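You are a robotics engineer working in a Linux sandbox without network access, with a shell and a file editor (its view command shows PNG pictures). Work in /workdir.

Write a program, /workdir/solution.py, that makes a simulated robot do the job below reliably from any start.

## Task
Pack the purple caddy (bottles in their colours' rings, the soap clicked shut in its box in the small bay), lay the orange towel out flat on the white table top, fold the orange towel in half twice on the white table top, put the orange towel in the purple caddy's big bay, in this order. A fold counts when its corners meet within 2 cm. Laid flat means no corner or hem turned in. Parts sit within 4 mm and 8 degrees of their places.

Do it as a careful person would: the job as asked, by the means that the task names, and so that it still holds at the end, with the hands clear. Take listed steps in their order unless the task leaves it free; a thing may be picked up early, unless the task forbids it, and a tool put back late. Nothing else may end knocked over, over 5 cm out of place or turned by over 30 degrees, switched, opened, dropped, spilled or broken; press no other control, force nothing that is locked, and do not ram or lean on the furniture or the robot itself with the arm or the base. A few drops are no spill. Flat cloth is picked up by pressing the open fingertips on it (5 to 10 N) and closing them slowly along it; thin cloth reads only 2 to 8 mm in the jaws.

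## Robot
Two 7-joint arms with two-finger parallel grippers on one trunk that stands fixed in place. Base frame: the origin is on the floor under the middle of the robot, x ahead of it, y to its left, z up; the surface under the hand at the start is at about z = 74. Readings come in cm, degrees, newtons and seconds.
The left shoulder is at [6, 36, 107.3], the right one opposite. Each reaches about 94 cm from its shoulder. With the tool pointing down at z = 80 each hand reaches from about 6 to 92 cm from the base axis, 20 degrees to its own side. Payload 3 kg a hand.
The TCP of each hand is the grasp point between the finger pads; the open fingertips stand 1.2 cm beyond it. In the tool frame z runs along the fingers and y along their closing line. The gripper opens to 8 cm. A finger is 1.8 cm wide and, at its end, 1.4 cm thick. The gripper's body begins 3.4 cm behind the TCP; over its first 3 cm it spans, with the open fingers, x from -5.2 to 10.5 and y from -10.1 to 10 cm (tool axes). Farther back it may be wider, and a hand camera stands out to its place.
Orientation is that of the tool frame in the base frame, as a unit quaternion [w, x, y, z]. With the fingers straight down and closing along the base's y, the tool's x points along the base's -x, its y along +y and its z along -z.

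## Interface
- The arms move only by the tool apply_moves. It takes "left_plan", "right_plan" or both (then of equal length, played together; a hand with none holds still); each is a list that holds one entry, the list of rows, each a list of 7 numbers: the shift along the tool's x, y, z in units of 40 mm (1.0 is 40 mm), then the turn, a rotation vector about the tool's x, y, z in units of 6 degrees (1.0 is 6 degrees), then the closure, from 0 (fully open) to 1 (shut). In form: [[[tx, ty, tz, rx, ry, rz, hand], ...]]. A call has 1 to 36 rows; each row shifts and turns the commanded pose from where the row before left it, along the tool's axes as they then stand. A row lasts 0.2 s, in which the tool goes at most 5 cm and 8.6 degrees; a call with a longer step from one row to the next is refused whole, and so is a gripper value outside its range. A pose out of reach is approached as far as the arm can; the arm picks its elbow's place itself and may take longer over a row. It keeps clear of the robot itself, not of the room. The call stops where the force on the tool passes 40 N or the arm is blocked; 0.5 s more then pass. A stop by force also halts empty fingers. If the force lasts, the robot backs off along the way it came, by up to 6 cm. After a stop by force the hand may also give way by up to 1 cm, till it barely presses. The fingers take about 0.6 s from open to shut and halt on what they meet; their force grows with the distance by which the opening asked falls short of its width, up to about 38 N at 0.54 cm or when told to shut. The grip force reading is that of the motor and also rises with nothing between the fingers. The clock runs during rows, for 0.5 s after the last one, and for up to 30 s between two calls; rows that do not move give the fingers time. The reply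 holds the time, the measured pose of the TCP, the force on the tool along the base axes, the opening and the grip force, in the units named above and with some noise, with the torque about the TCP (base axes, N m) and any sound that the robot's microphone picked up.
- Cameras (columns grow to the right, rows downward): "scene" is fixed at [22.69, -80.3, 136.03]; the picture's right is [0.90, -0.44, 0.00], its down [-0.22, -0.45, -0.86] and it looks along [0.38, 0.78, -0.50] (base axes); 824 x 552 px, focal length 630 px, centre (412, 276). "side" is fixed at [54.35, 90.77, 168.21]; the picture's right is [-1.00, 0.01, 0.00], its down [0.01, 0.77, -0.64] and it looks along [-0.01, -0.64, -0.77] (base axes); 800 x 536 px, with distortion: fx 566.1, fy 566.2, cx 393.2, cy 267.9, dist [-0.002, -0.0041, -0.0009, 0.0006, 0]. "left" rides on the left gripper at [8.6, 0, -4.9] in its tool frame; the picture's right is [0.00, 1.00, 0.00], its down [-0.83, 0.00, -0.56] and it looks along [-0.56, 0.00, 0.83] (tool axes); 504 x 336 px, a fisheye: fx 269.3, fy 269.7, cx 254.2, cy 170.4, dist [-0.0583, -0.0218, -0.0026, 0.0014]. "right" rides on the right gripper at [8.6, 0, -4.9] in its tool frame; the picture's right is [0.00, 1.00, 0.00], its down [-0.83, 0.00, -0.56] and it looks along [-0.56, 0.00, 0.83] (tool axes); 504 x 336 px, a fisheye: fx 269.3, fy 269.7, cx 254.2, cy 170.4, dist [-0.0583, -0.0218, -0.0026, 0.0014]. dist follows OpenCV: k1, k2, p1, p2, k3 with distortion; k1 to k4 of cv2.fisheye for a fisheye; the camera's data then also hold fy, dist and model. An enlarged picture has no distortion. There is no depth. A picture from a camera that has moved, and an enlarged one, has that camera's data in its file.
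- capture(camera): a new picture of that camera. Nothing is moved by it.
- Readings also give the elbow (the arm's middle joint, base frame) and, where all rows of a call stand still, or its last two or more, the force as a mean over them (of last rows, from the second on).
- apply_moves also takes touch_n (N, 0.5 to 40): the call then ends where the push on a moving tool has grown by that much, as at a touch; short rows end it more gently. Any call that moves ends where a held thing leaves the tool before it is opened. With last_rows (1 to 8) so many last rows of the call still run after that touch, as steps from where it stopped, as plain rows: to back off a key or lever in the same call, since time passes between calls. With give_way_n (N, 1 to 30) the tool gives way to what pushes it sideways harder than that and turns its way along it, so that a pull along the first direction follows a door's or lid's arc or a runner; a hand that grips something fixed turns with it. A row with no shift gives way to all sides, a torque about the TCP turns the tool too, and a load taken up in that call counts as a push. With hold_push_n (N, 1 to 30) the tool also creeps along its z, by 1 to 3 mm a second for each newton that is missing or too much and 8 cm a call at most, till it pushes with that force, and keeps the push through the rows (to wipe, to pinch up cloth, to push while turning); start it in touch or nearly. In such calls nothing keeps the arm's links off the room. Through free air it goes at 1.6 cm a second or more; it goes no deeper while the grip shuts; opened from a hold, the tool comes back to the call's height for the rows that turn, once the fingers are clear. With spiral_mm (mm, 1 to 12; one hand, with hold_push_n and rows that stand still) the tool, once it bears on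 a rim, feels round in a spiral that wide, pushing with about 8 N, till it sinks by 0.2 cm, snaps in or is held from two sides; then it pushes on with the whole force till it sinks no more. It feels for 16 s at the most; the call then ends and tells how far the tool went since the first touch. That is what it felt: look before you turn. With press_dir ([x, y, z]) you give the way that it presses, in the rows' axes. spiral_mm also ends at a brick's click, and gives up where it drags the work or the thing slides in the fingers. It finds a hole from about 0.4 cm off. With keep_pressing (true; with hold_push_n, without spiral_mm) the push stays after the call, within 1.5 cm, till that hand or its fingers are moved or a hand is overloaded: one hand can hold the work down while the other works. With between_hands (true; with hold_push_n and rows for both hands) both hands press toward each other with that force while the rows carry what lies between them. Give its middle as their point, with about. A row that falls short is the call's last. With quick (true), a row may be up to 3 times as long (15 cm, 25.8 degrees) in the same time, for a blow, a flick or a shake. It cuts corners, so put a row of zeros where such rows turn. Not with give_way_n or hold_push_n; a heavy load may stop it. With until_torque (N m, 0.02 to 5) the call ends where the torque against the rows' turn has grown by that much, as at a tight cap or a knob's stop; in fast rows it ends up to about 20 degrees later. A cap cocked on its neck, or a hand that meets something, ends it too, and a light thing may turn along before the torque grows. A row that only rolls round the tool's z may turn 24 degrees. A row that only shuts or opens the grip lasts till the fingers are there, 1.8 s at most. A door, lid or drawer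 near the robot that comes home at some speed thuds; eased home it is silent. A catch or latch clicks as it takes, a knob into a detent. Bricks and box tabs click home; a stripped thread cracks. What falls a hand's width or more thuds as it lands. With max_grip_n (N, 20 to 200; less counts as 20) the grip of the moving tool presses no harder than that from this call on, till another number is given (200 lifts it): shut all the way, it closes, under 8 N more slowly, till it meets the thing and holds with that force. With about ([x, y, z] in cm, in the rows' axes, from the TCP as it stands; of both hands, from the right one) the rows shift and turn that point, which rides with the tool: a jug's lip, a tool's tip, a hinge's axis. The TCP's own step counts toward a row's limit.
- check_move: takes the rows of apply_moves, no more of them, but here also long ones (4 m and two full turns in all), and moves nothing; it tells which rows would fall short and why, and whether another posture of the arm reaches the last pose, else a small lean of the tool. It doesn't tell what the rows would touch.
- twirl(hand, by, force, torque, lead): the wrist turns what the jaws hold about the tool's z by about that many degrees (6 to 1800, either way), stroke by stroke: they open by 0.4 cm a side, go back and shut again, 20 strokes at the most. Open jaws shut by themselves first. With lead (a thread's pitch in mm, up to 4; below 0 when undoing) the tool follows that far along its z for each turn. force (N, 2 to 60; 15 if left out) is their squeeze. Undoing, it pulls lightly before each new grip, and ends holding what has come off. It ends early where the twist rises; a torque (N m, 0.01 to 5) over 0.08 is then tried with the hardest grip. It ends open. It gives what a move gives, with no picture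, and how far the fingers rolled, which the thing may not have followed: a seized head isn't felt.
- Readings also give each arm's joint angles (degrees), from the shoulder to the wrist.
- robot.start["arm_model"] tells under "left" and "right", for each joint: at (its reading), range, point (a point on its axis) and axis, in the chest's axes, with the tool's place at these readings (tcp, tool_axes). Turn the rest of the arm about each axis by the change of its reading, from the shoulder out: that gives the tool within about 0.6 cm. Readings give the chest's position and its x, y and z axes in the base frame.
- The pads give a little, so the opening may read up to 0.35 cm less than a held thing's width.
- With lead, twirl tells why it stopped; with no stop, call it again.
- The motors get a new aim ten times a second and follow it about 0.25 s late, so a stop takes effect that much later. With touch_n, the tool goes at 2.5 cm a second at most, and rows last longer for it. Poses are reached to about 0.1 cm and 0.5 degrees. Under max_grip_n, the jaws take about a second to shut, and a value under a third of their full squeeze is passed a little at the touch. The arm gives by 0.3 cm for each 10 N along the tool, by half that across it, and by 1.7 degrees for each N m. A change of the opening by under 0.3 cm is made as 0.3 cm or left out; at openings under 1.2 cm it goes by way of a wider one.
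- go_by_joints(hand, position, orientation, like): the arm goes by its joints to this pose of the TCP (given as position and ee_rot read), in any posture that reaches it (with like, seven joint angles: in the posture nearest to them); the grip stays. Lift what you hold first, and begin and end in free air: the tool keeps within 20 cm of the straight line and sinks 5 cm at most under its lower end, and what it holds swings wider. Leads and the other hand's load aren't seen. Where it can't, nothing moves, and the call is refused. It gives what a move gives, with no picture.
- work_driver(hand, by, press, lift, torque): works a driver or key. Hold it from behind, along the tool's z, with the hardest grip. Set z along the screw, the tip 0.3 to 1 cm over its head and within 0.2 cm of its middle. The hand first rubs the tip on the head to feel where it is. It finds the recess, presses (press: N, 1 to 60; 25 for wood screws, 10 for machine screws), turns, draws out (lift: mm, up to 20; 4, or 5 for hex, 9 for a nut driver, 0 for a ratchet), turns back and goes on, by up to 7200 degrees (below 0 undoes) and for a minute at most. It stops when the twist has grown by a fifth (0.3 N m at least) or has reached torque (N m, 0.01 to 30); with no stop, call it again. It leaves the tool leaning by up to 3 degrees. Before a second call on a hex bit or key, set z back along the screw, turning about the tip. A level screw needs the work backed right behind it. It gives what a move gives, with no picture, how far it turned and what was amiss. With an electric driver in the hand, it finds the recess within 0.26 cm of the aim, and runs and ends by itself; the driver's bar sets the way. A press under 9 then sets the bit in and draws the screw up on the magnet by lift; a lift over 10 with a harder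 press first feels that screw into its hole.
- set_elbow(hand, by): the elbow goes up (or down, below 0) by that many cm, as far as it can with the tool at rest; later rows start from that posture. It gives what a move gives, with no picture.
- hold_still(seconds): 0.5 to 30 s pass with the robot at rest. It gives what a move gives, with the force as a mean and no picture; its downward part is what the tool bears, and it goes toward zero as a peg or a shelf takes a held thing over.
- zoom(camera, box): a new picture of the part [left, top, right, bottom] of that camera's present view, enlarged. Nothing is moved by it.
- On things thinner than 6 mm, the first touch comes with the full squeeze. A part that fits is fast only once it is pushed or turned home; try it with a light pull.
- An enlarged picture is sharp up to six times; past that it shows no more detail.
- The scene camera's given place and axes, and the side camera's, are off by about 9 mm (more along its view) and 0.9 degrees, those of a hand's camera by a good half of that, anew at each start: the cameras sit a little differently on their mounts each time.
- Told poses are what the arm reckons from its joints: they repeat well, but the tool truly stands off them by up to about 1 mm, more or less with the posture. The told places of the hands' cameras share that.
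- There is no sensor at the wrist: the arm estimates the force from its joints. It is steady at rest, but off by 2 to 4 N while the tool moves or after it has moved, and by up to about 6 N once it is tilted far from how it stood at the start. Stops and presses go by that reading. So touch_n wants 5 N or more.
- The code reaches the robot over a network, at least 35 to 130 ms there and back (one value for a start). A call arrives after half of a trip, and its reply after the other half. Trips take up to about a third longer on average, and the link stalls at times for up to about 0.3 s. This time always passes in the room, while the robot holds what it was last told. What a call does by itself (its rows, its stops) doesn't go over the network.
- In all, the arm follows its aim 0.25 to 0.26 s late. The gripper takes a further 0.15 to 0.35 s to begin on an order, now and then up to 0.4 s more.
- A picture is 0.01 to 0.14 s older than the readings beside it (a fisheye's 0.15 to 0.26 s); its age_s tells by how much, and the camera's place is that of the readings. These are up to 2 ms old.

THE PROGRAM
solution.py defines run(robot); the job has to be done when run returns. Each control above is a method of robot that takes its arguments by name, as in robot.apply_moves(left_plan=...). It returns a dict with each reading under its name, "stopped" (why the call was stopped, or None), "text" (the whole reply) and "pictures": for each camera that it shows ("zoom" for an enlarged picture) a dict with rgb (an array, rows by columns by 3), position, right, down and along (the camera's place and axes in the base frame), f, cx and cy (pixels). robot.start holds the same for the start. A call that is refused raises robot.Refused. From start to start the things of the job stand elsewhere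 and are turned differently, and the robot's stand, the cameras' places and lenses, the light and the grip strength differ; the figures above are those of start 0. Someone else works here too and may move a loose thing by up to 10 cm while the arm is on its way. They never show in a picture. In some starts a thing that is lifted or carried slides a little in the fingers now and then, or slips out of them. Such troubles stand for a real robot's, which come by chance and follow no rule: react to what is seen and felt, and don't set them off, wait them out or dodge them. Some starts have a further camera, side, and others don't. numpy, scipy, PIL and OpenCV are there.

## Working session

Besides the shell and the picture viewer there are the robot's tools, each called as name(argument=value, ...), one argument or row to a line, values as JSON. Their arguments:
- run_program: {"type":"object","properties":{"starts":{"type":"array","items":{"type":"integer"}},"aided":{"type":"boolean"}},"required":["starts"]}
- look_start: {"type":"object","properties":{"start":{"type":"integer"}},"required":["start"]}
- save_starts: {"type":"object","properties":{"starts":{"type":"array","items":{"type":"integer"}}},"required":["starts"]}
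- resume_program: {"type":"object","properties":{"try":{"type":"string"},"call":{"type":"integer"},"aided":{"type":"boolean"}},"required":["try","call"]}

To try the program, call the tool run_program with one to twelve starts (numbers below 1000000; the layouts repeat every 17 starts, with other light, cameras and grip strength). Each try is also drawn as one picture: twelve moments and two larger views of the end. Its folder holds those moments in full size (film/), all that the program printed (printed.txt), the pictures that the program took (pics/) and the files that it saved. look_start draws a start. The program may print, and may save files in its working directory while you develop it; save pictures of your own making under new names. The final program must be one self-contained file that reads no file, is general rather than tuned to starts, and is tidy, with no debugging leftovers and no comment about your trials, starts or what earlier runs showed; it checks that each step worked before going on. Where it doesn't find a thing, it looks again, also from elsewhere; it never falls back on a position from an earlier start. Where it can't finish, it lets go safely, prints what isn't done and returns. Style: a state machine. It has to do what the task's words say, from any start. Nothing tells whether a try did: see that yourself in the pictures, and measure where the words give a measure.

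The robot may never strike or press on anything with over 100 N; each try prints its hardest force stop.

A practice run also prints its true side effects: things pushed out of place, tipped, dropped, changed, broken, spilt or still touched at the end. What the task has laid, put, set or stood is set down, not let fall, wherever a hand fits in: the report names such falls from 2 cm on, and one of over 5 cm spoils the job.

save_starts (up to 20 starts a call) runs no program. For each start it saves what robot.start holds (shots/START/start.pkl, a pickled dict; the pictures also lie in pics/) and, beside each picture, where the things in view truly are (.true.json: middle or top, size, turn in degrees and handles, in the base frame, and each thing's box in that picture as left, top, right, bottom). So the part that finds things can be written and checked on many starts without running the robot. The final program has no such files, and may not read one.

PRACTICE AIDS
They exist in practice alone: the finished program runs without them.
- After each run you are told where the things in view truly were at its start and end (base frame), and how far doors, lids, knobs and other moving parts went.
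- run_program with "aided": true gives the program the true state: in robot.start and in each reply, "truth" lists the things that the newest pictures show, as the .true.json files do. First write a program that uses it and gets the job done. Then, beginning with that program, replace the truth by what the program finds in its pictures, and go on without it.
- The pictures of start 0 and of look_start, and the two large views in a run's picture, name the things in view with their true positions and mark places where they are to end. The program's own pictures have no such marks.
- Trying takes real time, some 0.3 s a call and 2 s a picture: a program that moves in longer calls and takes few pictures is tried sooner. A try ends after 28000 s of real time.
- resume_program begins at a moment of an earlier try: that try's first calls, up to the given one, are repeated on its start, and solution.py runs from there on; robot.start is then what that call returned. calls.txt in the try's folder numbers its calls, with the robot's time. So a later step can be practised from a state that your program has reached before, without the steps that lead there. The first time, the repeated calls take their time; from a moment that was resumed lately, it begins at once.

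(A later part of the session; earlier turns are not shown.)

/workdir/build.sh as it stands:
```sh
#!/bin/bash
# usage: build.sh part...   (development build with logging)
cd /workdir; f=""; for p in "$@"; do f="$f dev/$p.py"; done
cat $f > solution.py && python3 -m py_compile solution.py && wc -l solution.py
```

```bash
cd /workdir && ./build.sh core view things plan world hands survey packing cloth towel dbg job && cp -r dev dev_v5 && cat dev/towel.py
```

```text
2514 solution.py


# ----------------------------------------------------------- handling cloth

PINCH_OPENING = 6.5
TOUCH_Z = CLOTH_Z + TIP       # the TCP's height with the fingertips on one layer
HOVER_Z = 89.0
TWO_HAND_HANG, ONE_HAND_HANG = 110.0, 126.0      # heights at which the towel hangs free
TRAILING = ((0.0, ONE_HAND_HANG), (18.0, 116.0), (44.0, 89.0))          # way and height of a hand that draws it along
SETTING_DOWN = ((4.0, ONE_HAND_HANG), (6.0, 108.0), (35.0, 81.0))


class Fingers:
    """Looking at the towel, pinching it and letting go of it."""

    def __init__(self, rig, world, hands):
        self.rig, self.world, self.hands = rig, world, hands
        self.holding = []             # the hands that hold the towel, the older grip first
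        self.deeper = 0.0             # how much further in the next scoop begins

    @property
    def site(self):
        """Where the middle of the spread towel's near hem is to lie."""
        world = self.world
        return np.array([max(world.low[0] + 4.0, 41.0), (world.caddy.points[:, 1].max() + world.high[1]) / 2 + 1.0])

    def lookout(self, hand, place=None):
        """A pose from which the hand's camera has this place, or its side of the site, right under it."""
        place = self.site + [TOWEL_WIDTH / 2, 18.0 * SIDE[hand]] if place is None else place
        pose = Pose(at(place, 118.0), 0.0, np.array([-17.0, 0.0]))
        return pose.moved(unit(at(SHOULDER[hand] - pose.p, 0.0)) * max(3.0 - reach_margin(hand, pose), 0.0))

    def aside(self, hand):
        """Where a hand waits while the other one works."""
        return Pose(np.array([32.0, SIDE[hand] * max(SIDE[hand] * self.site[1] + 34.0, 42.0), 108.0]), -45.0 * SIDE[hand])

    def travel(self, goals):
        """Brings the hands to these poses together."""
        rig, hands = self.rig, self.hands
        for hand in goals:
            if hands.parked(hand):
                rig.go({hand: GATE[hand]})
        rig.go({hand: hands.route(hand, goal) for hand, goal in goals.items()})
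        for hand in goals:
            rig.untwist(hand, 15.0)

    def look(self, hand, z=CLOTH_Z):
        cloth = Cloth(self.rig.look(hand), self.world.low, self.world.high, z)
        show(self.rig, [cloth], 'over' if self.rig.aim[hand].p[2] > 110 else 'close')  # DBG
        return cloth

    def overview(self, z=CLOTH_Z):
        """The towel from above: from over the site, or else from over the caddy."""
        for goals in ({hand: self.lookout(hand) for hand in HANDS}, {"right": self.lookout("right", self.world.caddy.p)}):
            self.travel(goals)
            cloths = [cloth for cloth in (self.look(hand, z) for hand in goals) if cloth.share > 0.0]
            if any(cloth.whole for cloth in cloths):
                break
        if not cloths:
            raise Setback("the towel is not to be seen")
        return max(cloths, key=lambda cloth: (cloth.whole, -norm(cloth.chart.view.p[:2] - cloth.border.mean(axis=0))))

    def pose_at(self, hand, xy, yaw, opening=PINCH_OPENING, z=TOUCH_Z):
        """The pose for a pinch there, leaned about the closing line where the reach needs it; None if there is none."""
        obstacles = self.world.obstacles()
        for angle in (0.0, 10.0, -10.0, 20.0, -20.0, 30.0, -30.0):
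            pose = unwound(hand, Pose(at(xy, z), yaw, angle * direction(yaw)))
            if (min(reach_margin(hand, pose), reach_margin(hand, pose.at_height(FREE_Z))) > 0.7
                    and obstacles.clearance(hand_points(pose, opening)) > 0.3):
                return pose
        return None

    def feel_down(self, hand, force, sink=0.0):
        """Lowers the fingertips on to the cloth, but never quite on to the bare table."""
        rig = self.rig
        floor = rig.aim[hand].raised(TABLE_Z + 0.2 - hand_points(rig.pose(hand), rig.opening[hand])[:, 2].min())
        rig.move({hand: floor}, 0.35, touch_n=force)
        if sink:
            rig.move({hand: floor.at_height(max(rig.aim[hand].p[2] - sink, floor.p[2]))})

    def press(self, poses, opening, sink):
        rig = self.rig
        rig.opening.update({hand: opening for hand in poses})
        rig.go({hand: pose.raised(4.0) for hand, pose in poses.items()})
        for hand in poses:
            self.feel_down(hand, 7.0, sink)
        st(rig, 'pressed', poses)  # DBG

    def pinch(self, poses, opening=PINCH_OPENING, sink=0.25):
        """Presses the open fingertips on the cloth and shuts them slowly along it."""
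        self.press(poses, opening, sink)
        self.holding += list(poses)
        for rows in (6, 2):
            self.rig.grip({hand: 0.0 for hand in poses}, rows)
        st(self.rig, 'pinched', poses)  # DBG
        self.check_hold()

    def scoop(self, hand, end, inward, rise, jaws):
        """Takes all the layers of a folded end. The inner fingertip stands on them, so high over the table, while the
        outer one starts at `end`, on the table, and pushes them against it. If the jaws then read less than they should,
        a layer is missing; if more, the layers are bunched. The end is put back, and the next try begins further in or out."""
        rig, end = self.rig, end + self.deeper * inward

        def pose(opening):
            lean = min(np.degrees(np.arcsin(rise / (opening + FINGER))), 25.0)
            (cos, sin), heel = direction(lean), at(end + (FULL_OPENING - opening - FINGER) * inward, TABLE_Z - 0.05)
            return Pose(heel + (opening / 2 + FINGER) * at(cos * inward, sin) - TIP * at(sin * inward, -cos),
                        wrap(heading(inward) + 90.0, 180.0), lean * inward)
        openings = np.linspace(FULL_OPENING, jaws[0] + 0.15, 17)
        poses = [pose(opening) for opening in openings]
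        if self.world.obstacles().clearance(np.vstack([hand_points(pose, 1.0) for pose in poses])) < 0.0:
            raise Setback("there is no room at the towel's end")
        rig.opening[hand] = FULL_OPENING
        rig.go({hand: poses[0].raised(3.0)})
        rig.go({hand: poses[0]}, 0.4)
        st(rig, f'pressed {poses[0].p}', [hand])  # DBG
        towel_now(rig, 'before')  # DBG
        self.holding.append(hand)
        rig.glide(hand, poses[1:], openings[1:])
        rig.grip({hand: 0.0})
        st(rig, 'pinched', [hand])  # DBG
        width = rig.width(hand)
        if not jaws[0] < width < jaws[1]:
            rig.glide(hand, poses[::-1], openings[::-1])
            self.holding = []
            self.deeper = np.clip(self.deeper + 0.35 * np.sign(np.mean(jaws) - width), -1.0, 1.0)
            raise Setback(f"the jaws read {width:.2f} cm round the towel's end")
        self.deeper = 0.0

    def check_hold(self, least=0.12):
        for hand in self.holding:
            if self.rig.width(hand) < least:
                raise Setback(f"the {hand} hand has no hold of the towel")

    def carry(self, stations, step=3.0):
        """Leads the hands with the towel through these stations, each a pose for every hand that moves."""
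        self.rig.go({hand: [station[hand] for station in stations] for hand in stations[0]}, step)
        self.check_hold()

    def open(self, hands, opening=PINCH_OPENING, rows=4):
        self.rig.grip({hand: opening for hand in hands}, rows)
        self.rig.grip({hand: opening for hand in hands})
        self.holding = [hand for hand in self.holding if hand not in hands]

    def lift_off(self, hands):
        rig = self.rig
        rig.go({hand: rig.aim[hand].at_height(max(rig.aim[hand].p[2], FREE_Z)) for hand in hands}, 2.0)
        rig.opening.update({hand: FULL_OPENING for hand in hands})

    def release(self, hands):
        """Sets the fingertips down, opens them along the cloth and draws them up."""
        for hand in hands:
            self.feel_down(hand, 6.0)
        st(self.rig, 'set down', hands)  # DBG
        self.open(hands)
        self.lift_off(hands)

    def draw(self, stations):
        """Lets the towel hang from the one hand that holds it and draws it across the site; returns where from and which way."""
        rig, hand = self.rig, self.holding[0]
        start, way = self.site + [0.0, -7.0 - 9.0 * SIDE[hand]], unit([26.0, 36.0 * SIDE[hand]])
        path = [leaned_out(hand, at(start + far * way, z), heading(-way)) for far, z in stations]
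        self.travel({OTHER[hand]: self.aside(OTHER[hand])})
        self.carry([{hand: rig.aim[hand].at_height(max(rig.aim[hand].p[2], 104.0))}, {hand: path[0]}])
        rig.untwist(hand, 15.0)
        rig.wait(1.0)
        self.carry([{hand: pose} for pose in path[1:]], 2.0)
        return start, way

    def drop_older_grip(self):
        self.open(self.holding[:1], FULL_OPENING, 1)

    def set_down(self):
        """Draws the towel out on the site and lets go of it; returns where that was."""
        if len(self.holding) > 1:
            self.drop_older_grip()
        hand = self.holding[0]
        self.draw(SETTING_DOWN)
        self.release([hand])
        return self.rig.aim[hand].p[:2]

    def take_anywhere(self, cloth, z=TOUCH_Z):
        """Pinches the towel as near its middle as a hand can get; returns that hand."""
        middle = cloth.border.mean(axis=0)
        for xy in sorted(cloth.chart.xy[cloth.mask][::97], key=lambda xy: norm(xy - middle)):
            for hand, yaw in ((hand, yaw) for hand in reversed(HANDS) for yaw in (0.0, 90.0, -90.0, 180.0)):
                pose = self.pose_at(hand, xy, yaw, z=z)
                if pose is not None:
                    self.travel({OTHER[hand]: self.aside(OTHER[hand])})
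                    self.travel({hand: pose.at_height(FREE_Z)})
                    self.pinch({hand: pose})
                    return hand
        raise Setback("the towel can't be reached")

    def forget_lost(self):
        """Opens and lifts the hands that have no hold."""
        rig = self.rig
        for hand in HANDS:
            if hand not in self.holding or rig.width(hand) < 0.12:
                self.open([hand])
                self.lift_off([hand])


PINCH_DEPTH = 4.0             # how far in from a tip the fingers take it
HEM_GAPS = (33.0, 41.0)       # so far apart are hands that hold the ends of a long hem
DIAGONAL_GAP = 45.5           # and from this far they hold opposite corners
HEM_DROP, DIAGONAL_DROP = 25.0, 21.5             # how far the towel hangs down from these lines
LEAST_SPAN = 28.0             # the hands need so much room between them
BUNCH = 1.1                   # jaws that read more hold several parts of the towel, which then does not unfold


class Spreading:
    """Lays the towel out. What hangs lowest is a corner, and trails flat when it is drawn over the table.
    So the hands take turns till they hold opposite corners, and from there get to the ends of a long hem."""

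    def __init__(self, rig, world, fingers):
        self.rig, self.world, self.fingers = rig, world, fingers
        self.way = None               # with a long hem in the hands: toward which side it is laid
        self.clean = {}               # hand: whether it holds one layer of a flat corner
        self.bunch = None             # where a grip was given up that led nowhere
        self.by_hem = False           # whether the last spreading began with a hem

    def pose_for(self, hand, tip, turns=(0.0,)):
        poses = (self.fingers.pose_at(hand, tip.p + PINCH_DEPTH * tip.inward, heading(tip.inward) + spin) for spin in turns)
        return next((pose for pose in poses if pose is not None), None)

    def sight(self, hand, tip, reach=4.5):
        """The tip as the hand sees it from close by."""
        cloth = self.fingers.look(hand)
        near = [other for other in cloth.tips() if norm(other.p - tip.p) < reach]
        if not near and cloth.gap(tip.p) > 2.5:
            raise Setback("the towel is not where it was")
        return min(near, key=lambda other: norm(other.p - tip.p) + 30.0 * other.fill, default=tip)

    def take(self, tips, turns=(0.0,)):
        """Looks at each tip from close by and pinches it."""
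        self.fingers.travel({hand: self.pose_for(hand, tip, turns).at_height(FREE_Z) for hand, tip in tips.items()})
        seen = {hand: self.sight(hand, tip) for hand, tip in tips.items()}
        self.fingers.pinch({hand: self.pose_for(hand, seen[hand], turns) or self.pose_for(hand, tip, turns)
                            for hand, tip in tips.items()})
        self.clean.update({hand: tip.flat and self.rig.width(hand) < 0.65 for hand, tip in seen.items()})
        log('   grips', self.clean, [tip.fill for tip in seen.values()])  # DBG

    def free_hem(self, cloth):
        """The ends of a long hem that lies straight and open, for the left and the right hand; None if there is none."""
        corners = [tip for tip in cloth.tips() if tip.flat]
        hems = []
        for left, right in ((a, b) for a in corners for b in corners if a.p[1] - b.p[1] > 15.0):
            along, length = unit(right.p - left.p), norm(right.p - left.p)
            square = all(0.4 < cosine < 0.92 for cosine in (left.inward @ along, -right.inward @ along))
            bow = max(cloth.gap(left.p + s * length * along) for s in np.linspace(0.1, 0.9, 9))
            if 39.0 < length < 48.0 and square and bow < 4.0 and self.pose_for("left", left) and self.pose_for("right", right):
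                hems.append((bow - length, {"left": left, "right": right}))
        return min(hems, key=lambda hem: hem[0])[1] if hems else None

    def begin(self, cloth):
        """Takes a long hem if the towel lies nearly open, or else the tip that is most like a corner, or else its middle."""
        fingers, hem = self.fingers, self.free_hem(cloth) if cloth.share > 0.7 and not self.by_hem else None
        shunned = cloth.border.mean(axis=0) if self.bunch is None else self.bunch
        self.way, self.clean, self.bunch, self.by_hem = None, dict.fromkeys(HANDS, False), None, hem is not None
        log('   tips', [(tip.p, tip.fill) for tip in cloth.tips()], 'hem', hem and [t.p for t in hem.values()])  # DBG
        if hem is not None:
            self.take(hem)
            self.way = -np.sign(hem["left"].inward[0] + hem["right"].inward[0])
            return

        def doubt(option):
            hand, tip = option
            strain = abs(norm(tip.p - SHOULDER[hand][:2]) - 55.0)
            return tip.fill + 0.2 * (tip.fill < 0.19) - 0.007 * norm(tip.p - shunned) + 0.001 * strain
        turns = (0.0, 180.0)
        options = [(hand, tip) for tip in cloth.tips() for hand in HANDS if self.pose_for(hand, tip, turns)]
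        if not options:
            fingers.take_anywhere(cloth)
        for tries_left in (2, 1, 0) if options else ():
            hand, tip = min(options, key=doubt)
            options = [option for option in options if norm(option[1].p - tip.p) > 8.0]
            fingers.travel({OTHER[hand]: fingers.aside(OTHER[hand])})
            self.take({hand: tip}, turns)
            if self.rig.width(hand) < BUNCH or not (options and tries_left):
                return
< truncated lines 283-327 >
...ight, gap)
                    for far, height in ((-17.0, drop + 8.0), (-19.0, drop + 3.0), (-5.0, drop - 6.0), (10.5, 3.1))]
        self.fingers.carry(stations[:2], 2.0)
        self.rig.wait(1.5)
        self.fingers.carry(stations[2:], 2.0)
        st(self.rig, 'laid')  # DBG

    def lay_flaps(self, way, free):
        """Lays the towel from opposite corners and lets go with one hand; returns what that hand sees of it."""
        self.lay(way, DIAGONAL_DROP)
        self.fingers.release([free])
        self.fingers.travel({free: self.fingers.lookout(free)})
        cloth = self.fingers.look(free)
        log('   flaps', OTHER[free], way, cloth.slant(), [(tip.p, tip.fill, norm(tip.p - self.rig.aim[OTHER[free]].p[:2])) for tip in cloth.tips()])  # DBG
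        return cloth, [tip for tip in cloth.tips() if self.pose_for(free, tip)]

    def change_corner(self):
        """From opposite corners the towel is laid as two flaps, one on the other. The better grip stays. The flap with
        its long hem in that grip has to be on top, which its stripes tell; the other hand goes to that flap's corner."""
        rig, way = self.rig, 1.0
        free, keeper = sorted(self.fingers.holding, key=self.clean.get)
        cloth, tips = self.lay_flaps(way, free)
        if tips and cloth.slant() * SIDE[keeper] > 0.0:
            self.take({free: max(tips, key=lambda tip: SIDE[free] * tip.p[1])})
            way = -1.0
            cloth, tips = self.lay_flaps(way, free)
        kept = rig.aim[keeper].p[:2]
        tips = [tip for tip in tips if way * (kept - tip.p)[0] > 10.0 and 31.0 < norm(tip.p - kept) < 46.0 and tip.fill < 0.37]
        if tips and cloth.slant() * SIDE[keeper] * way < 0.0:
            self.take({free: tips[0]})
            self.way = -way

    def step(self):
        """The next move with the towel in the hands."""
        fingers = self.fingers
        if len(fingers.holding) == 1:
            return self.trail()
        gap = self.stretch(self.way or 1.0)
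        if self.way is not None and HEM_GAPS[0] < gap < HEM_GAPS[1]:
            self.lay(self.way, HEM_DROP)
            fingers.release(HANDS)
        elif self.way is None and gap >= DIAGONAL_GAP:
            self.change_corner()
        else:
            fingers.drop_older_grip()

    def draw_hem(self, corners, way, x):
        """Presses a fingertip on each end of the far or the near hem and draws it taut, to lie along this x."""
        rig, fingers, inset = self.rig, self.fingers, 2.5
        goals = self.abreast(x - way * inset, TOUCH_Z, TOWEL_LENGTH - 2.0 * inset)
        guesses = {hand: Tip(corner, unit([-way, -SIDE[hand]]), 0.25) for hand, corner in corners.items()}

        def over(hand, tip):
            pose = leaned_out(hand, at(tip.p + inset * np.sqrt(2.0) * tip.inward, TOUCH_Z), goals[hand].yaw, 1.0)
            return replace(pose, lean=max(pose.lean, goals[hand].lean, key=norm))
        fingers.travel({hand: over(hand, tip).at_height(HOVER_Z) for hand, tip in guesses.items()})
        fingers.press({hand: over(hand, self.sight(hand, tip, 11.0)) for hand, tip in guesses.items()}, 0.0, 0.1)
        rig.move({hand: replace(rig.aim[hand], p=at(goals[hand].p, rig.aim[hand].p[2])) for hand in HANDS}, 0.7)
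        st(rig, 'drawn')  # DBG
        fingers.lift_off(HANDS)

    def smooth(self, sheet):
        """Draws the waves out of the open towel, by its far hem and then by its near hem, and leaves it on the site."""
        site, corners = self.fingers.site[0], {hand: sheet.near(hand) for hand in HANDS}
        near = max(site + 1.5, max(corner[0] for corner in corners.values())) + 1.0
        if near < site + 6.0:
            self.draw_hem({hand: sheet.far(hand) for hand in HANDS}, 1.0, near + TOWEL_WIDTH)
            corners = {hand: np.array([near, corner[1]]) for hand, corner in corners.items()}
        self.draw_hem(corners, -1.0, site)


HEM_GRIP, SIDE_GRIP = 2.5, 3.0                 # how far in from the far hem and from its ends it is pinched
PINCH_DRAG = 2.7                               # that pinch draws the whole towel this far along
FLAPS = (5.75, 6.7)                            # in each fold the hem comes to lie this far beyond the fingers
STAGGER, STEP = 0.5, 0.9                       # the first fold is made so much to the right, which leaves this step at the left:
TOP_SHORT = 0.7                                # the second pushes the inner layer out, and its top is to end so much before that
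TOP_PLAY = (-1.0, 2.0)                         # or within these bounds
TWO_LAYERS, FOUR_LAYERS = (0.6, 1.6), (1.27, 1.7)                          # what the jaws read round a scooped end
TURNING_OVER = ((17.0, 13.0), (9.0, 9.0), (3.0, 3.0), (0.0, 0.0))          # the way left and the height, in the second fold
UNROLLING = ((3.5, 0.5), (9.0, 1.5))           # way and rise of the opened fingers that sweep the hem flat
STOWING = ((20.0, 28.0), (20.0, 20.0), (18.0, 18.5), (1.5, 3.0), (0.0, 0.0))          # the way left and the height, in the bay
STOWED_GRIP = np.array([6.5, 1.0, 3.0])        # where the fingers end, from the middle of the big bay's floor
PACKET_SIZES = ((16.5, 10.5), (26.0, 17.0))    # least and greatest length and width of the folded towel's orange


class Folding:
    """Folds the flat towel, far hem on to near hem and then left end on to right end, and puts it in the caddy."""

    def __init__(self, rig, world, fingers):
        self.rig, self.world, self.fingers = rig, world, fingers
        self.bordered = False         # whether the end that comes on top has the pale border
        self.short = 0.0              # how far the layers under it stand out

    def sight_corner(self, hand, guess, outwards):
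        """The corner near this place as the hand sees it from close by."""
        corner = self.fingers.look(hand).corner(guess, np.array(outwards))
        log('   corner', hand, guess, corner)  # DBG
        true_corners(self.rig, '')  # DBG
        if corner is None or norm(corner - guess) > 3.0:
            raise Setback("the towel is not where it was")
        return corner

    def sight_end(self, hand, guess, outward, ahead, bordered, z):
        """The near corner of a folded end's top layer, which lies at height z, as the hand sees it from over its stripe."""
        self.fingers.travel({hand: leaned_out(hand, at(guess - 11.0 * outward + 4.0 * ahead, HOVER_Z + 1.0), heading(ahead))})
        corner = self.fingers.look(hand, z).end(guess, outward, ahead, bordered)
        log('   end', hand, guess, corner, bordered)  # DBG
        true_corners(self.rig, '')  # DBG
        if corner is None or norm(corner - guess) > 4.0:
            raise Setback("the towel's end is not where it should be")
        return corner

    def unroll(self, hands, way):
        """Lets go of a hem that has been turned over, and sweeps it flat."""
        rig = self.rig
        st(rig, 'turned over', hands)  # DBG
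        towel_now(rig, 'over')  # DBG
        self.fingers.open(hands, 4.0, 1)
        rig.go({hand: [leaned_out(hand, rig.aim[hand].p + at(far * way, rise), rig.aim[hand].yaw, 1.0) for far, rise in UNROLLING]
                for hand in hands}, 0.4)
        log('   swept', [rig.aim[h].lean for h in hands])  # DBG
        self.fingers.lift_off(hands)
        towel_now(rig, 'swept')  # DBG

    def first(self, sheet):
        """Both hands bring the far hem over; halfway they look where the near one has got to."""
        rig, fingers, way = self.rig, self.fingers, -sheet.ahead
        sides = {hand: SIDE[hand] * sheet.left for hand in HANDS}

        def grip(hand, corner):
            pose = fingers.pose_at(hand, corner + HEM_GRIP * way - SIDE_GRIP * sides[hand], heading(-sides[hand]))
            if pose is None:
                raise Setback("the towel's hem is out of reach")
            return pose

        def bow(shares, meets):
            ends = {hand: at(meets[hand] - FLAPS[0] * way - SIDE_GRIP * sides[hand] - STAGGER * sheet.left, TOUCH_Z + 1.2)
                    for hand in HANDS}
            return [{hand: start.moved((ends[hand] - start.p) * (1.0 - np.cos(np.pi * s)) / 2 + UP * 6.0 * np.sin(np.pi * s))
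                     for hand, start in starts.items()} for s in shares]
        fingers.travel({hand: grip(hand, sheet.far(hand)).at_height(HOVER_Z) for hand in HANDS})
        fingers.pinch({hand: grip(hand, self.sight_corner(hand, sheet.far(hand), (-way, sides[hand]))) for hand in HANDS}, sink=0.6)
        fingers.check_hold(0.37)
        starts, meets = dict(rig.aim), {hand: sheet.near(hand) - PINCH_DRAG * way for hand in HANDS}
        fingers.carry(bow(np.linspace(0.1, 0.5, 5), meets), 2.0)
        meets = {hand: self.sight_corner(hand, meets[hand], (way, sides[hand])) for hand in HANDS}
        stations = bow(np.linspace(0.6, 1.0, 5), meets)
        fingers.carry(stations, 2.0)
        for hand, pose in stations[-1].items():
            rig.settle(hand, pose)
        self.unroll(HANDS, way)

    def second(self, cloth):
        """One hand brings the left end over, and then looks whether it has met the right one."""
        rig, fingers, hand, sheet = self.rig, self.fingers, "left", cloth.sheet()
        way, ahead, self.bordered = -sheet.left, sheet.ahead, cloth.bordered(sheet.left)
        fingers.travel({"right": fingers.aside("right")})
        right = self.sight_end(hand, sheet.near("right"), way, ahead, not self.bordered, CLOTH_Z + 0.7)
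        left = self.sight_end(hand, sheet.near("left"), -way, ahead, self.bordered, CLOTH_Z + 0.7)
        fingers.scoop(hand, left - (STEP + 0.45) * way + TOWEL_WIDTH / 4 * ahead, way, 0.6, TWO_LAYERS)
        goal = at(right - (FLAPS[1] + TOP_SHORT) * way + TOWEL_WIDTH / 4 * ahead, TOUCH_Z + 2.25)
        far = (goal - rig.aim[hand].p)[:2] @ way
        path = [leaned_out(hand, goal + at(-left_over * way, height), heading(ahead), 1.0)
                for left_over, height in ((far - 2.0, 1.0), (far - 10.0, 9.0)) + TURNING_OVER]
        fingers.carry([{hand: pose} for pose in path], 2.0)
        rig.settle(hand, path[-1])
        self.unroll([hand], way)
        self.brush(hand, right + 1.8 * ahead, way)
        top = self.sight_end(hand, right - TOP_SHORT * way, way, ahead, self.bordered, CLOTH_Z + 2.0)
        self.short = (right - top) @ way
        log('   short', self.short, 'aside', (right - top) @ ahead)  # DBG
        if not TOP_PLAY[0] < self.short < TOP_PLAY[1]:
            raise Setback("the towel's corners do not meet")

    def brush(self, hand, end, way):
        """Strokes the shut fingertips close over the top layer, which may have stayed curled back, out to its end."""
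        rig = self.rig
        stroke = [leaned_out(hand, at(end + far * way, TOUCH_Z + 2.6), rig.aim[hand].yaw, 1.0) for far in (-12.0, 3.0)]
        rig.opening[hand] = 0.0
        rig.go({hand: [stroke[0].at_height(FREE_Z), stroke[0]]}, 3.0)
        rig.go({hand: stroke[1]}, 0.6)
        self.fingers.lift_off([hand])

    def stow(self, sheet):
        """Lifts the folded towel by its open end and draws it lengthways into the big bay, its closed end trailing."""
        rig, fingers, caddy, hand = self.rig, self.fingers, self.world.caddy, "right"
        way = direction(wrap(caddy.yaw, 180.0))
        fingers.travel({"left": fingers.aside("left")})
        top = self.sight_end(hand, sheet.near("right"), -sheet.left, sheet.ahead, self.bordered, CLOTH_Z + 2.0)
        fingers.scoop(hand, top - (max(self.short, 0.0) + 0.15) * sheet.left + 6.3 * sheet.ahead, sheet.left, 1.3, FOUR_LAYERS)
        goal = caddy.place(BIG_BAY) + turn_z(heading(way)) @ STOWED_GRIP
        goal = replace(leaned_out(hand, goal + at(3.5 * way, 0.0), heading(way) + 90.0, 1.0), p=goal)
        path = [goal.moved(at(-left_over * way, height)) for left_over, height in STOWING]
        peeled = Pose(rig.aim[hand].p + at(16.0 * sheet.left, 20.0), heading(sheet.ahead))
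        fingers.carry([{hand: pose} for pose in (peeled, peeled.at_height(path[0].p[2]))], 2.5)
        self.check_hanging(hand)
        fingers.carry([{hand: path[0]}], 2.5)
        rig.wait(1.0)
        st(rig, 'over the bay', [hand])  # DBG
        fingers.carry([{hand: pose} for pose in path[1:-1]], 1.5)
        rig.move({hand: path[-1]}, 0.4, touch_n=6.0)
        st(rig, 'in the bay', [hand])  # DBG
        towel_now(rig, 'down')  # DBG
        fingers.check_hold()
        spread = np.linspace(0.0, FULL_OPENING - rig.width(hand), 11)[1:]
        rig.glide(hand, [rig.aim[hand].moved(-goal.R[:, 1] * more / 2) for more in spread], rig.width(hand) + spread)
        fingers.holding = []
        fingers.lift_off([hand])

    def check_hanging(self, hand):
        """The other hand looks under the lifted towel: a layer that has slipped out of the grip reaches down to the table."""
        grip, watch = self.rig.aim[hand].p, self.fingers.aside(OTHER[hand]).at_height(118.0)
        self.rig.go({OTHER[hand]: replace(watch, yaw=heading(grip - watch.p))})
        upright = np.array([[1.0, 0.0, 0.0], UP, [0.0, -1.0, 0.0]])
        chart = Chart(self.rig.look(OTHER[hand]), [-10.0, 0.0], [10.0, 30.0], 0.2, at(grip, TABLE_Z), upright)
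        cv2.imwrite('hang%d.png' % _SHOWN[0], (chart.rgb // np.where(chart.seen, 1, 2)[..., None]).clip(0, 255).astype(np.uint8).transpose(1, 0, 2)[::-1, :, ::-1])  # DBG
        lowest = chart.xy[chart.mask("orange", 0.6), 1].min(initial=np.inf)
        log('   hangs down to', lowest, chart.seen.mean())  # DBG
        if lowest < 7.0:
            raise Setback("a layer of the towel has slipped out of the grip")

    def view_of_bay(self):
        fingers = self.fingers
        fingers.travel({"left": fingers.aside("left")})
        fingers.travel({"right": fingers.lookout("right", self.world.caddy.place(BIG_BAY))})
        return fingers.look("right", CLOTH_Z + 1.8)

    def in_bay(self, cloth):
        """The towel's orange as places along and across the big bay, from its middle."""
        caddy = self.world.caddy
        return (cloth.chart.xy[cloth.orange] - caddy.place(BIG_BAY)[:2]) @ caddy.R[:2, :2]

    def on_caddy(self, cloth):
        return (abs(self.in_bay(cloth)) < BIG_BAY_SIZE / 2 + 1.0).all(axis=1).mean() > 0.4

    def check_stowed(self):
        cloth = self.view_of_bay()
        if not cloth.whole or cloth.share < 0.1:
            raise Setback("the towel is not to be seen in the big bay")
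        ends = np.percentile(self.in_bay(cloth), [0.5, 99.5], axis=0)
        size = ends[1] - ends[0]
        log('   stowed', ends, size, cloth.share)  # DBG
        true_corners(self.rig, 'stowed')  # DBG
        if (abs(ends) > BIG_BAY_SIZE / 2 + 0.5).any() or (size < PACKET_SIZES[0]).any() or (size > PACKET_SIZES[1]).any():
            raise Setback("the towel does not lie folded in the big bay")

    def retrieve(self):
        """Takes the towel out of the caddy, or off it, and sets it down on the site."""
        self.fingers.take_anywhere(self.view_of_bay(), TOUCH_Z + 1.6)
        self.fingers.set_down()
```

```bash
cd /workdir && cat dev/cloth.py
```

```text
# ------------------------------------------------------------ seeing cloth

TOWEL_LENGTH, TOWEL_WIDTH = 45.7, 27.7
CLOTH_Z = TABLE_Z + 0.4
STRIPE_WIDTH = 2.3            # also that of the pale border along one short hem
STRIPE_TO_END = 10.3          # from the middle of an outer stripe to where the orange ends


@dataclass(frozen=True, eq=False)
class Tip:
    """A point of the towel's outline. `fill` is the cloth's share of a circle round it: a quarter at a flat corner."""
    p: np.ndarray
    inward: np.ndarray
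    fill: float

    @property
    def flat(self):
        return 0.21 < self.fill < 0.34


@dataclass(frozen=True, eq=False)
class Sheet:
    """Cloth that lies as a rectangle, or nearly. Its corners go round from near right by far right to near left."""
    corners: np.ndarray

    @property
    def centre(self):
        return self.corners.mean(axis=0)

    @property
    def ahead(self):
        return unit(self.corners[1] + self.corners[2] - 2.0 * self.centre)

    @property
    def left(self):
        return direction(heading(self.ahead) + 90.0)

    @property
    def sides(self):
        """The lengths of the right, far, left and near side."""
        return np.linalg.norm(np.roll(self.corners, -1, axis=0) - self.corners, axis=1)

    def near(self, hand):
        return self.corners[3 if hand == "left" else 0]

    def far(self, hand):
        return self.corners[2 if hand == "left" else 1]


class Cloth:
    """The towel as one view shows it from above, taken to lie at height z."""

    def __init__(self, view, low, high, z=CLOTH_Z):
        self.chart = chart = Chart(view, low - 3.0, high + 3.0, 0.2, UP * z)
        parts = chart.parts(chart.mask("orange", 0.3), 5.0, 15.0) + [np.zeros_like(chart.seen)]
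        on_table = ((chart.xy > low + 0.5) & (chart.xy < high - 0.5)).all(axis=2)
        self.orange = parts[0]
        both = self.orange | self.cream(on_table & chart.seen)
        self.mask = ndimage.binary_fill_holes(~chart.grown(~chart.grown(both, 0.7), 0.7))
        self.border = chart.border(self.mask) if self.mask.any() else np.zeros((0, 2))
        self.share = self.mask.sum() * chart.cell ** 2 / (TOWEL_LENGTH * TOWEL_WIDTH)
        self.whole = not (chart.grown(self.mask, 1.0) & ~chart.seen).any()

    def cream(self, table):
        """The stripes beside the orange: they are a little warmer in colour than the table near them."""
        chart, orange = self.chart, self.orange
        red, _, blue = cv2.split(cv2.GaussianBlur(chart.rgb, (0, 0), 0.2 / chart.cell))
        warmth = (red - blue) / (red + blue + 1.0)
        beside = chart.grown(orange, 2.5)
        bare = (table & ~beside & (chart.saturation < 0.18)).astype(np.float32)
        total, weight = (cv2.GaussianBlur(image, (0, 0), 2.0 / chart.cell) for image in (warmth * bare, bare))
        cream = table & beside & ~orange & (warmth - total / (weight + 1e-4) > 0.033)
        return chart.grown(~chart.grown(~cream, 0.45), 0.45)

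    def slant(self):
        """How the stripes on top run: near 1 from near right to far left, near -1 from near left to far right."""
        inner = ~self.chart.grown(~self.mask, 1.2)
        dx, dy = (change[inner] for change in np.gradient(cv2.GaussianBlur(self.orange.astype(np.float32), (0, 0), 2.0)))
        return float(-2.0 * (dx @ dy) / (dx @ dx + dy @ dy + 1e-6))

    def tips(self):
        """The points that stick out, the sharpest first."""
        chart, found = self.chart, []
        disc = chart.disc(4.0).astype(np.float32)
        fills = cv2.filter2D((self.mask | ~chart.seen).astype(np.float32), -1, disc / disc.sum())[chart.cells(self.border)]
        inside = chart.xy[self.mask]
        for k in np.argsort(fills):
            p = self.border[k]
            if fills[k] < 0.41 and all(norm(p - tip.p) > 5.0 for tip in found):
                near = inside[np.linalg.norm(inside - p, axis=1) < 5.0]
                found.append(Tip(p, unit(near.mean(axis=0) - p), float(fills[k])))
        return found

    def corner(self, guess, outwards, reach=7.0):
        """Where the two hems meet that face these ways near the guess; None if they don't both show."""
        points = self.border[~self.chart.grown(~self.chart.seen, 0.6)[self.chart.cells(self.border)]]
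        offsets = (points - guess) @ np.transpose(outwards)
        hems = [offsets[(offsets[:, 1 - k] > -reach) & (offsets[:, 1 - k] < -1.5) & (offsets[:, k] > offsets[:, 1 - k])
                        & (offsets[:, k] < reach), k] for k in (0, 1)]
        if min(len(hem) for hem in hems) < 8:
            return None
        return guess + np.array([np.median(hem) + self.chart.cell / 2 for hem in hems]) @ outwards

    def bordered(self, outward):
        """Whether the pale border is at the end that faces this way."""
        return (self.chart.xy[self.mask].mean(axis=0) - self.chart.xy[self.orange].mean(axis=0)) @ outward > 0.0

    def end(self, guess, outward, ahead, bordered):
        """The top layer's near corner at the end that faces this way, as told by the stripe next to it,
        since the border hardly shows on the table. None if there is no such stripe near the guess."""
        chart, axes, hem = self.chart, np.array([outward, ahead]), STRIPE_TO_END + STRIPE_WIDTH * bordered
        out, across = np.moveaxis((chart.xy - guess) @ axes.T, -1, 0)
        beside = across[self.orange & (abs(out + 6.0) < 3.0) & (abs(across) < 4.0)]
        if len(beside) * chart.cell ** 2 < 6.0:
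            return None
        near = np.percentile(beside, 1.0)
        stripe = out[chart.seen & ~self.orange & (abs(out + hem + 0.5) < 4.0) & (abs(across - near - 3.5) < 2.0)]
        log('   stripe', len(stripe) * chart.cell ** 2 / 4.0, len(stripe) and stripe.std())  # DBG
        if abs(len(stripe) * chart.cell ** 2 / 4.0 - STRIPE_WIDTH) > 1.0:
            return None
        return guess + np.array([np.median(stripe) + hem, near]) @ axes

    def sheet(self):
        """The four-cornered shape round the towel."""
        *_, angle = cv2.minAreaRect(self.border.astype(np.float32))
        axes = np.array([direction(wrap(angle, 90.0) + quarter) for quarter in (0.0, 90.0)])
        corners = []
        for signs in ((-1, -1), (1, -1), (1, 1), (-1, 1)):
            outwards = axes * np.array(signs)[:, None]
            corner = self.border[np.argmax(self.border @ outwards.sum(axis=0))]
            for _ in range(2):
                found = self.corner(corner, outwards)
                corner = corner if found is None else found
            corners.append(corner)
        return Sheet(np.array(corners))

    def gap(self, point):
        """How far this point is from the towel's outline."""
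        return float(np.linalg.norm(self.border - point, axis=1).min(initial=np.inf))

    def lies_as(self, width, length, short, over, blunt):
        """Whether the towel fills a rectangle of this size: its sides no more than so much short or over,
        and no corner more than so much blunt."""
        sheet = self.sheet()
        excess = sheet.sides - [width, length, width, length]
        return (self.whole and (excess > -np.array(short * 2)).all() and (excess < over * 2).all()
                and max(self.gap(corner) for corner in sheet.corners) < blunt)
```

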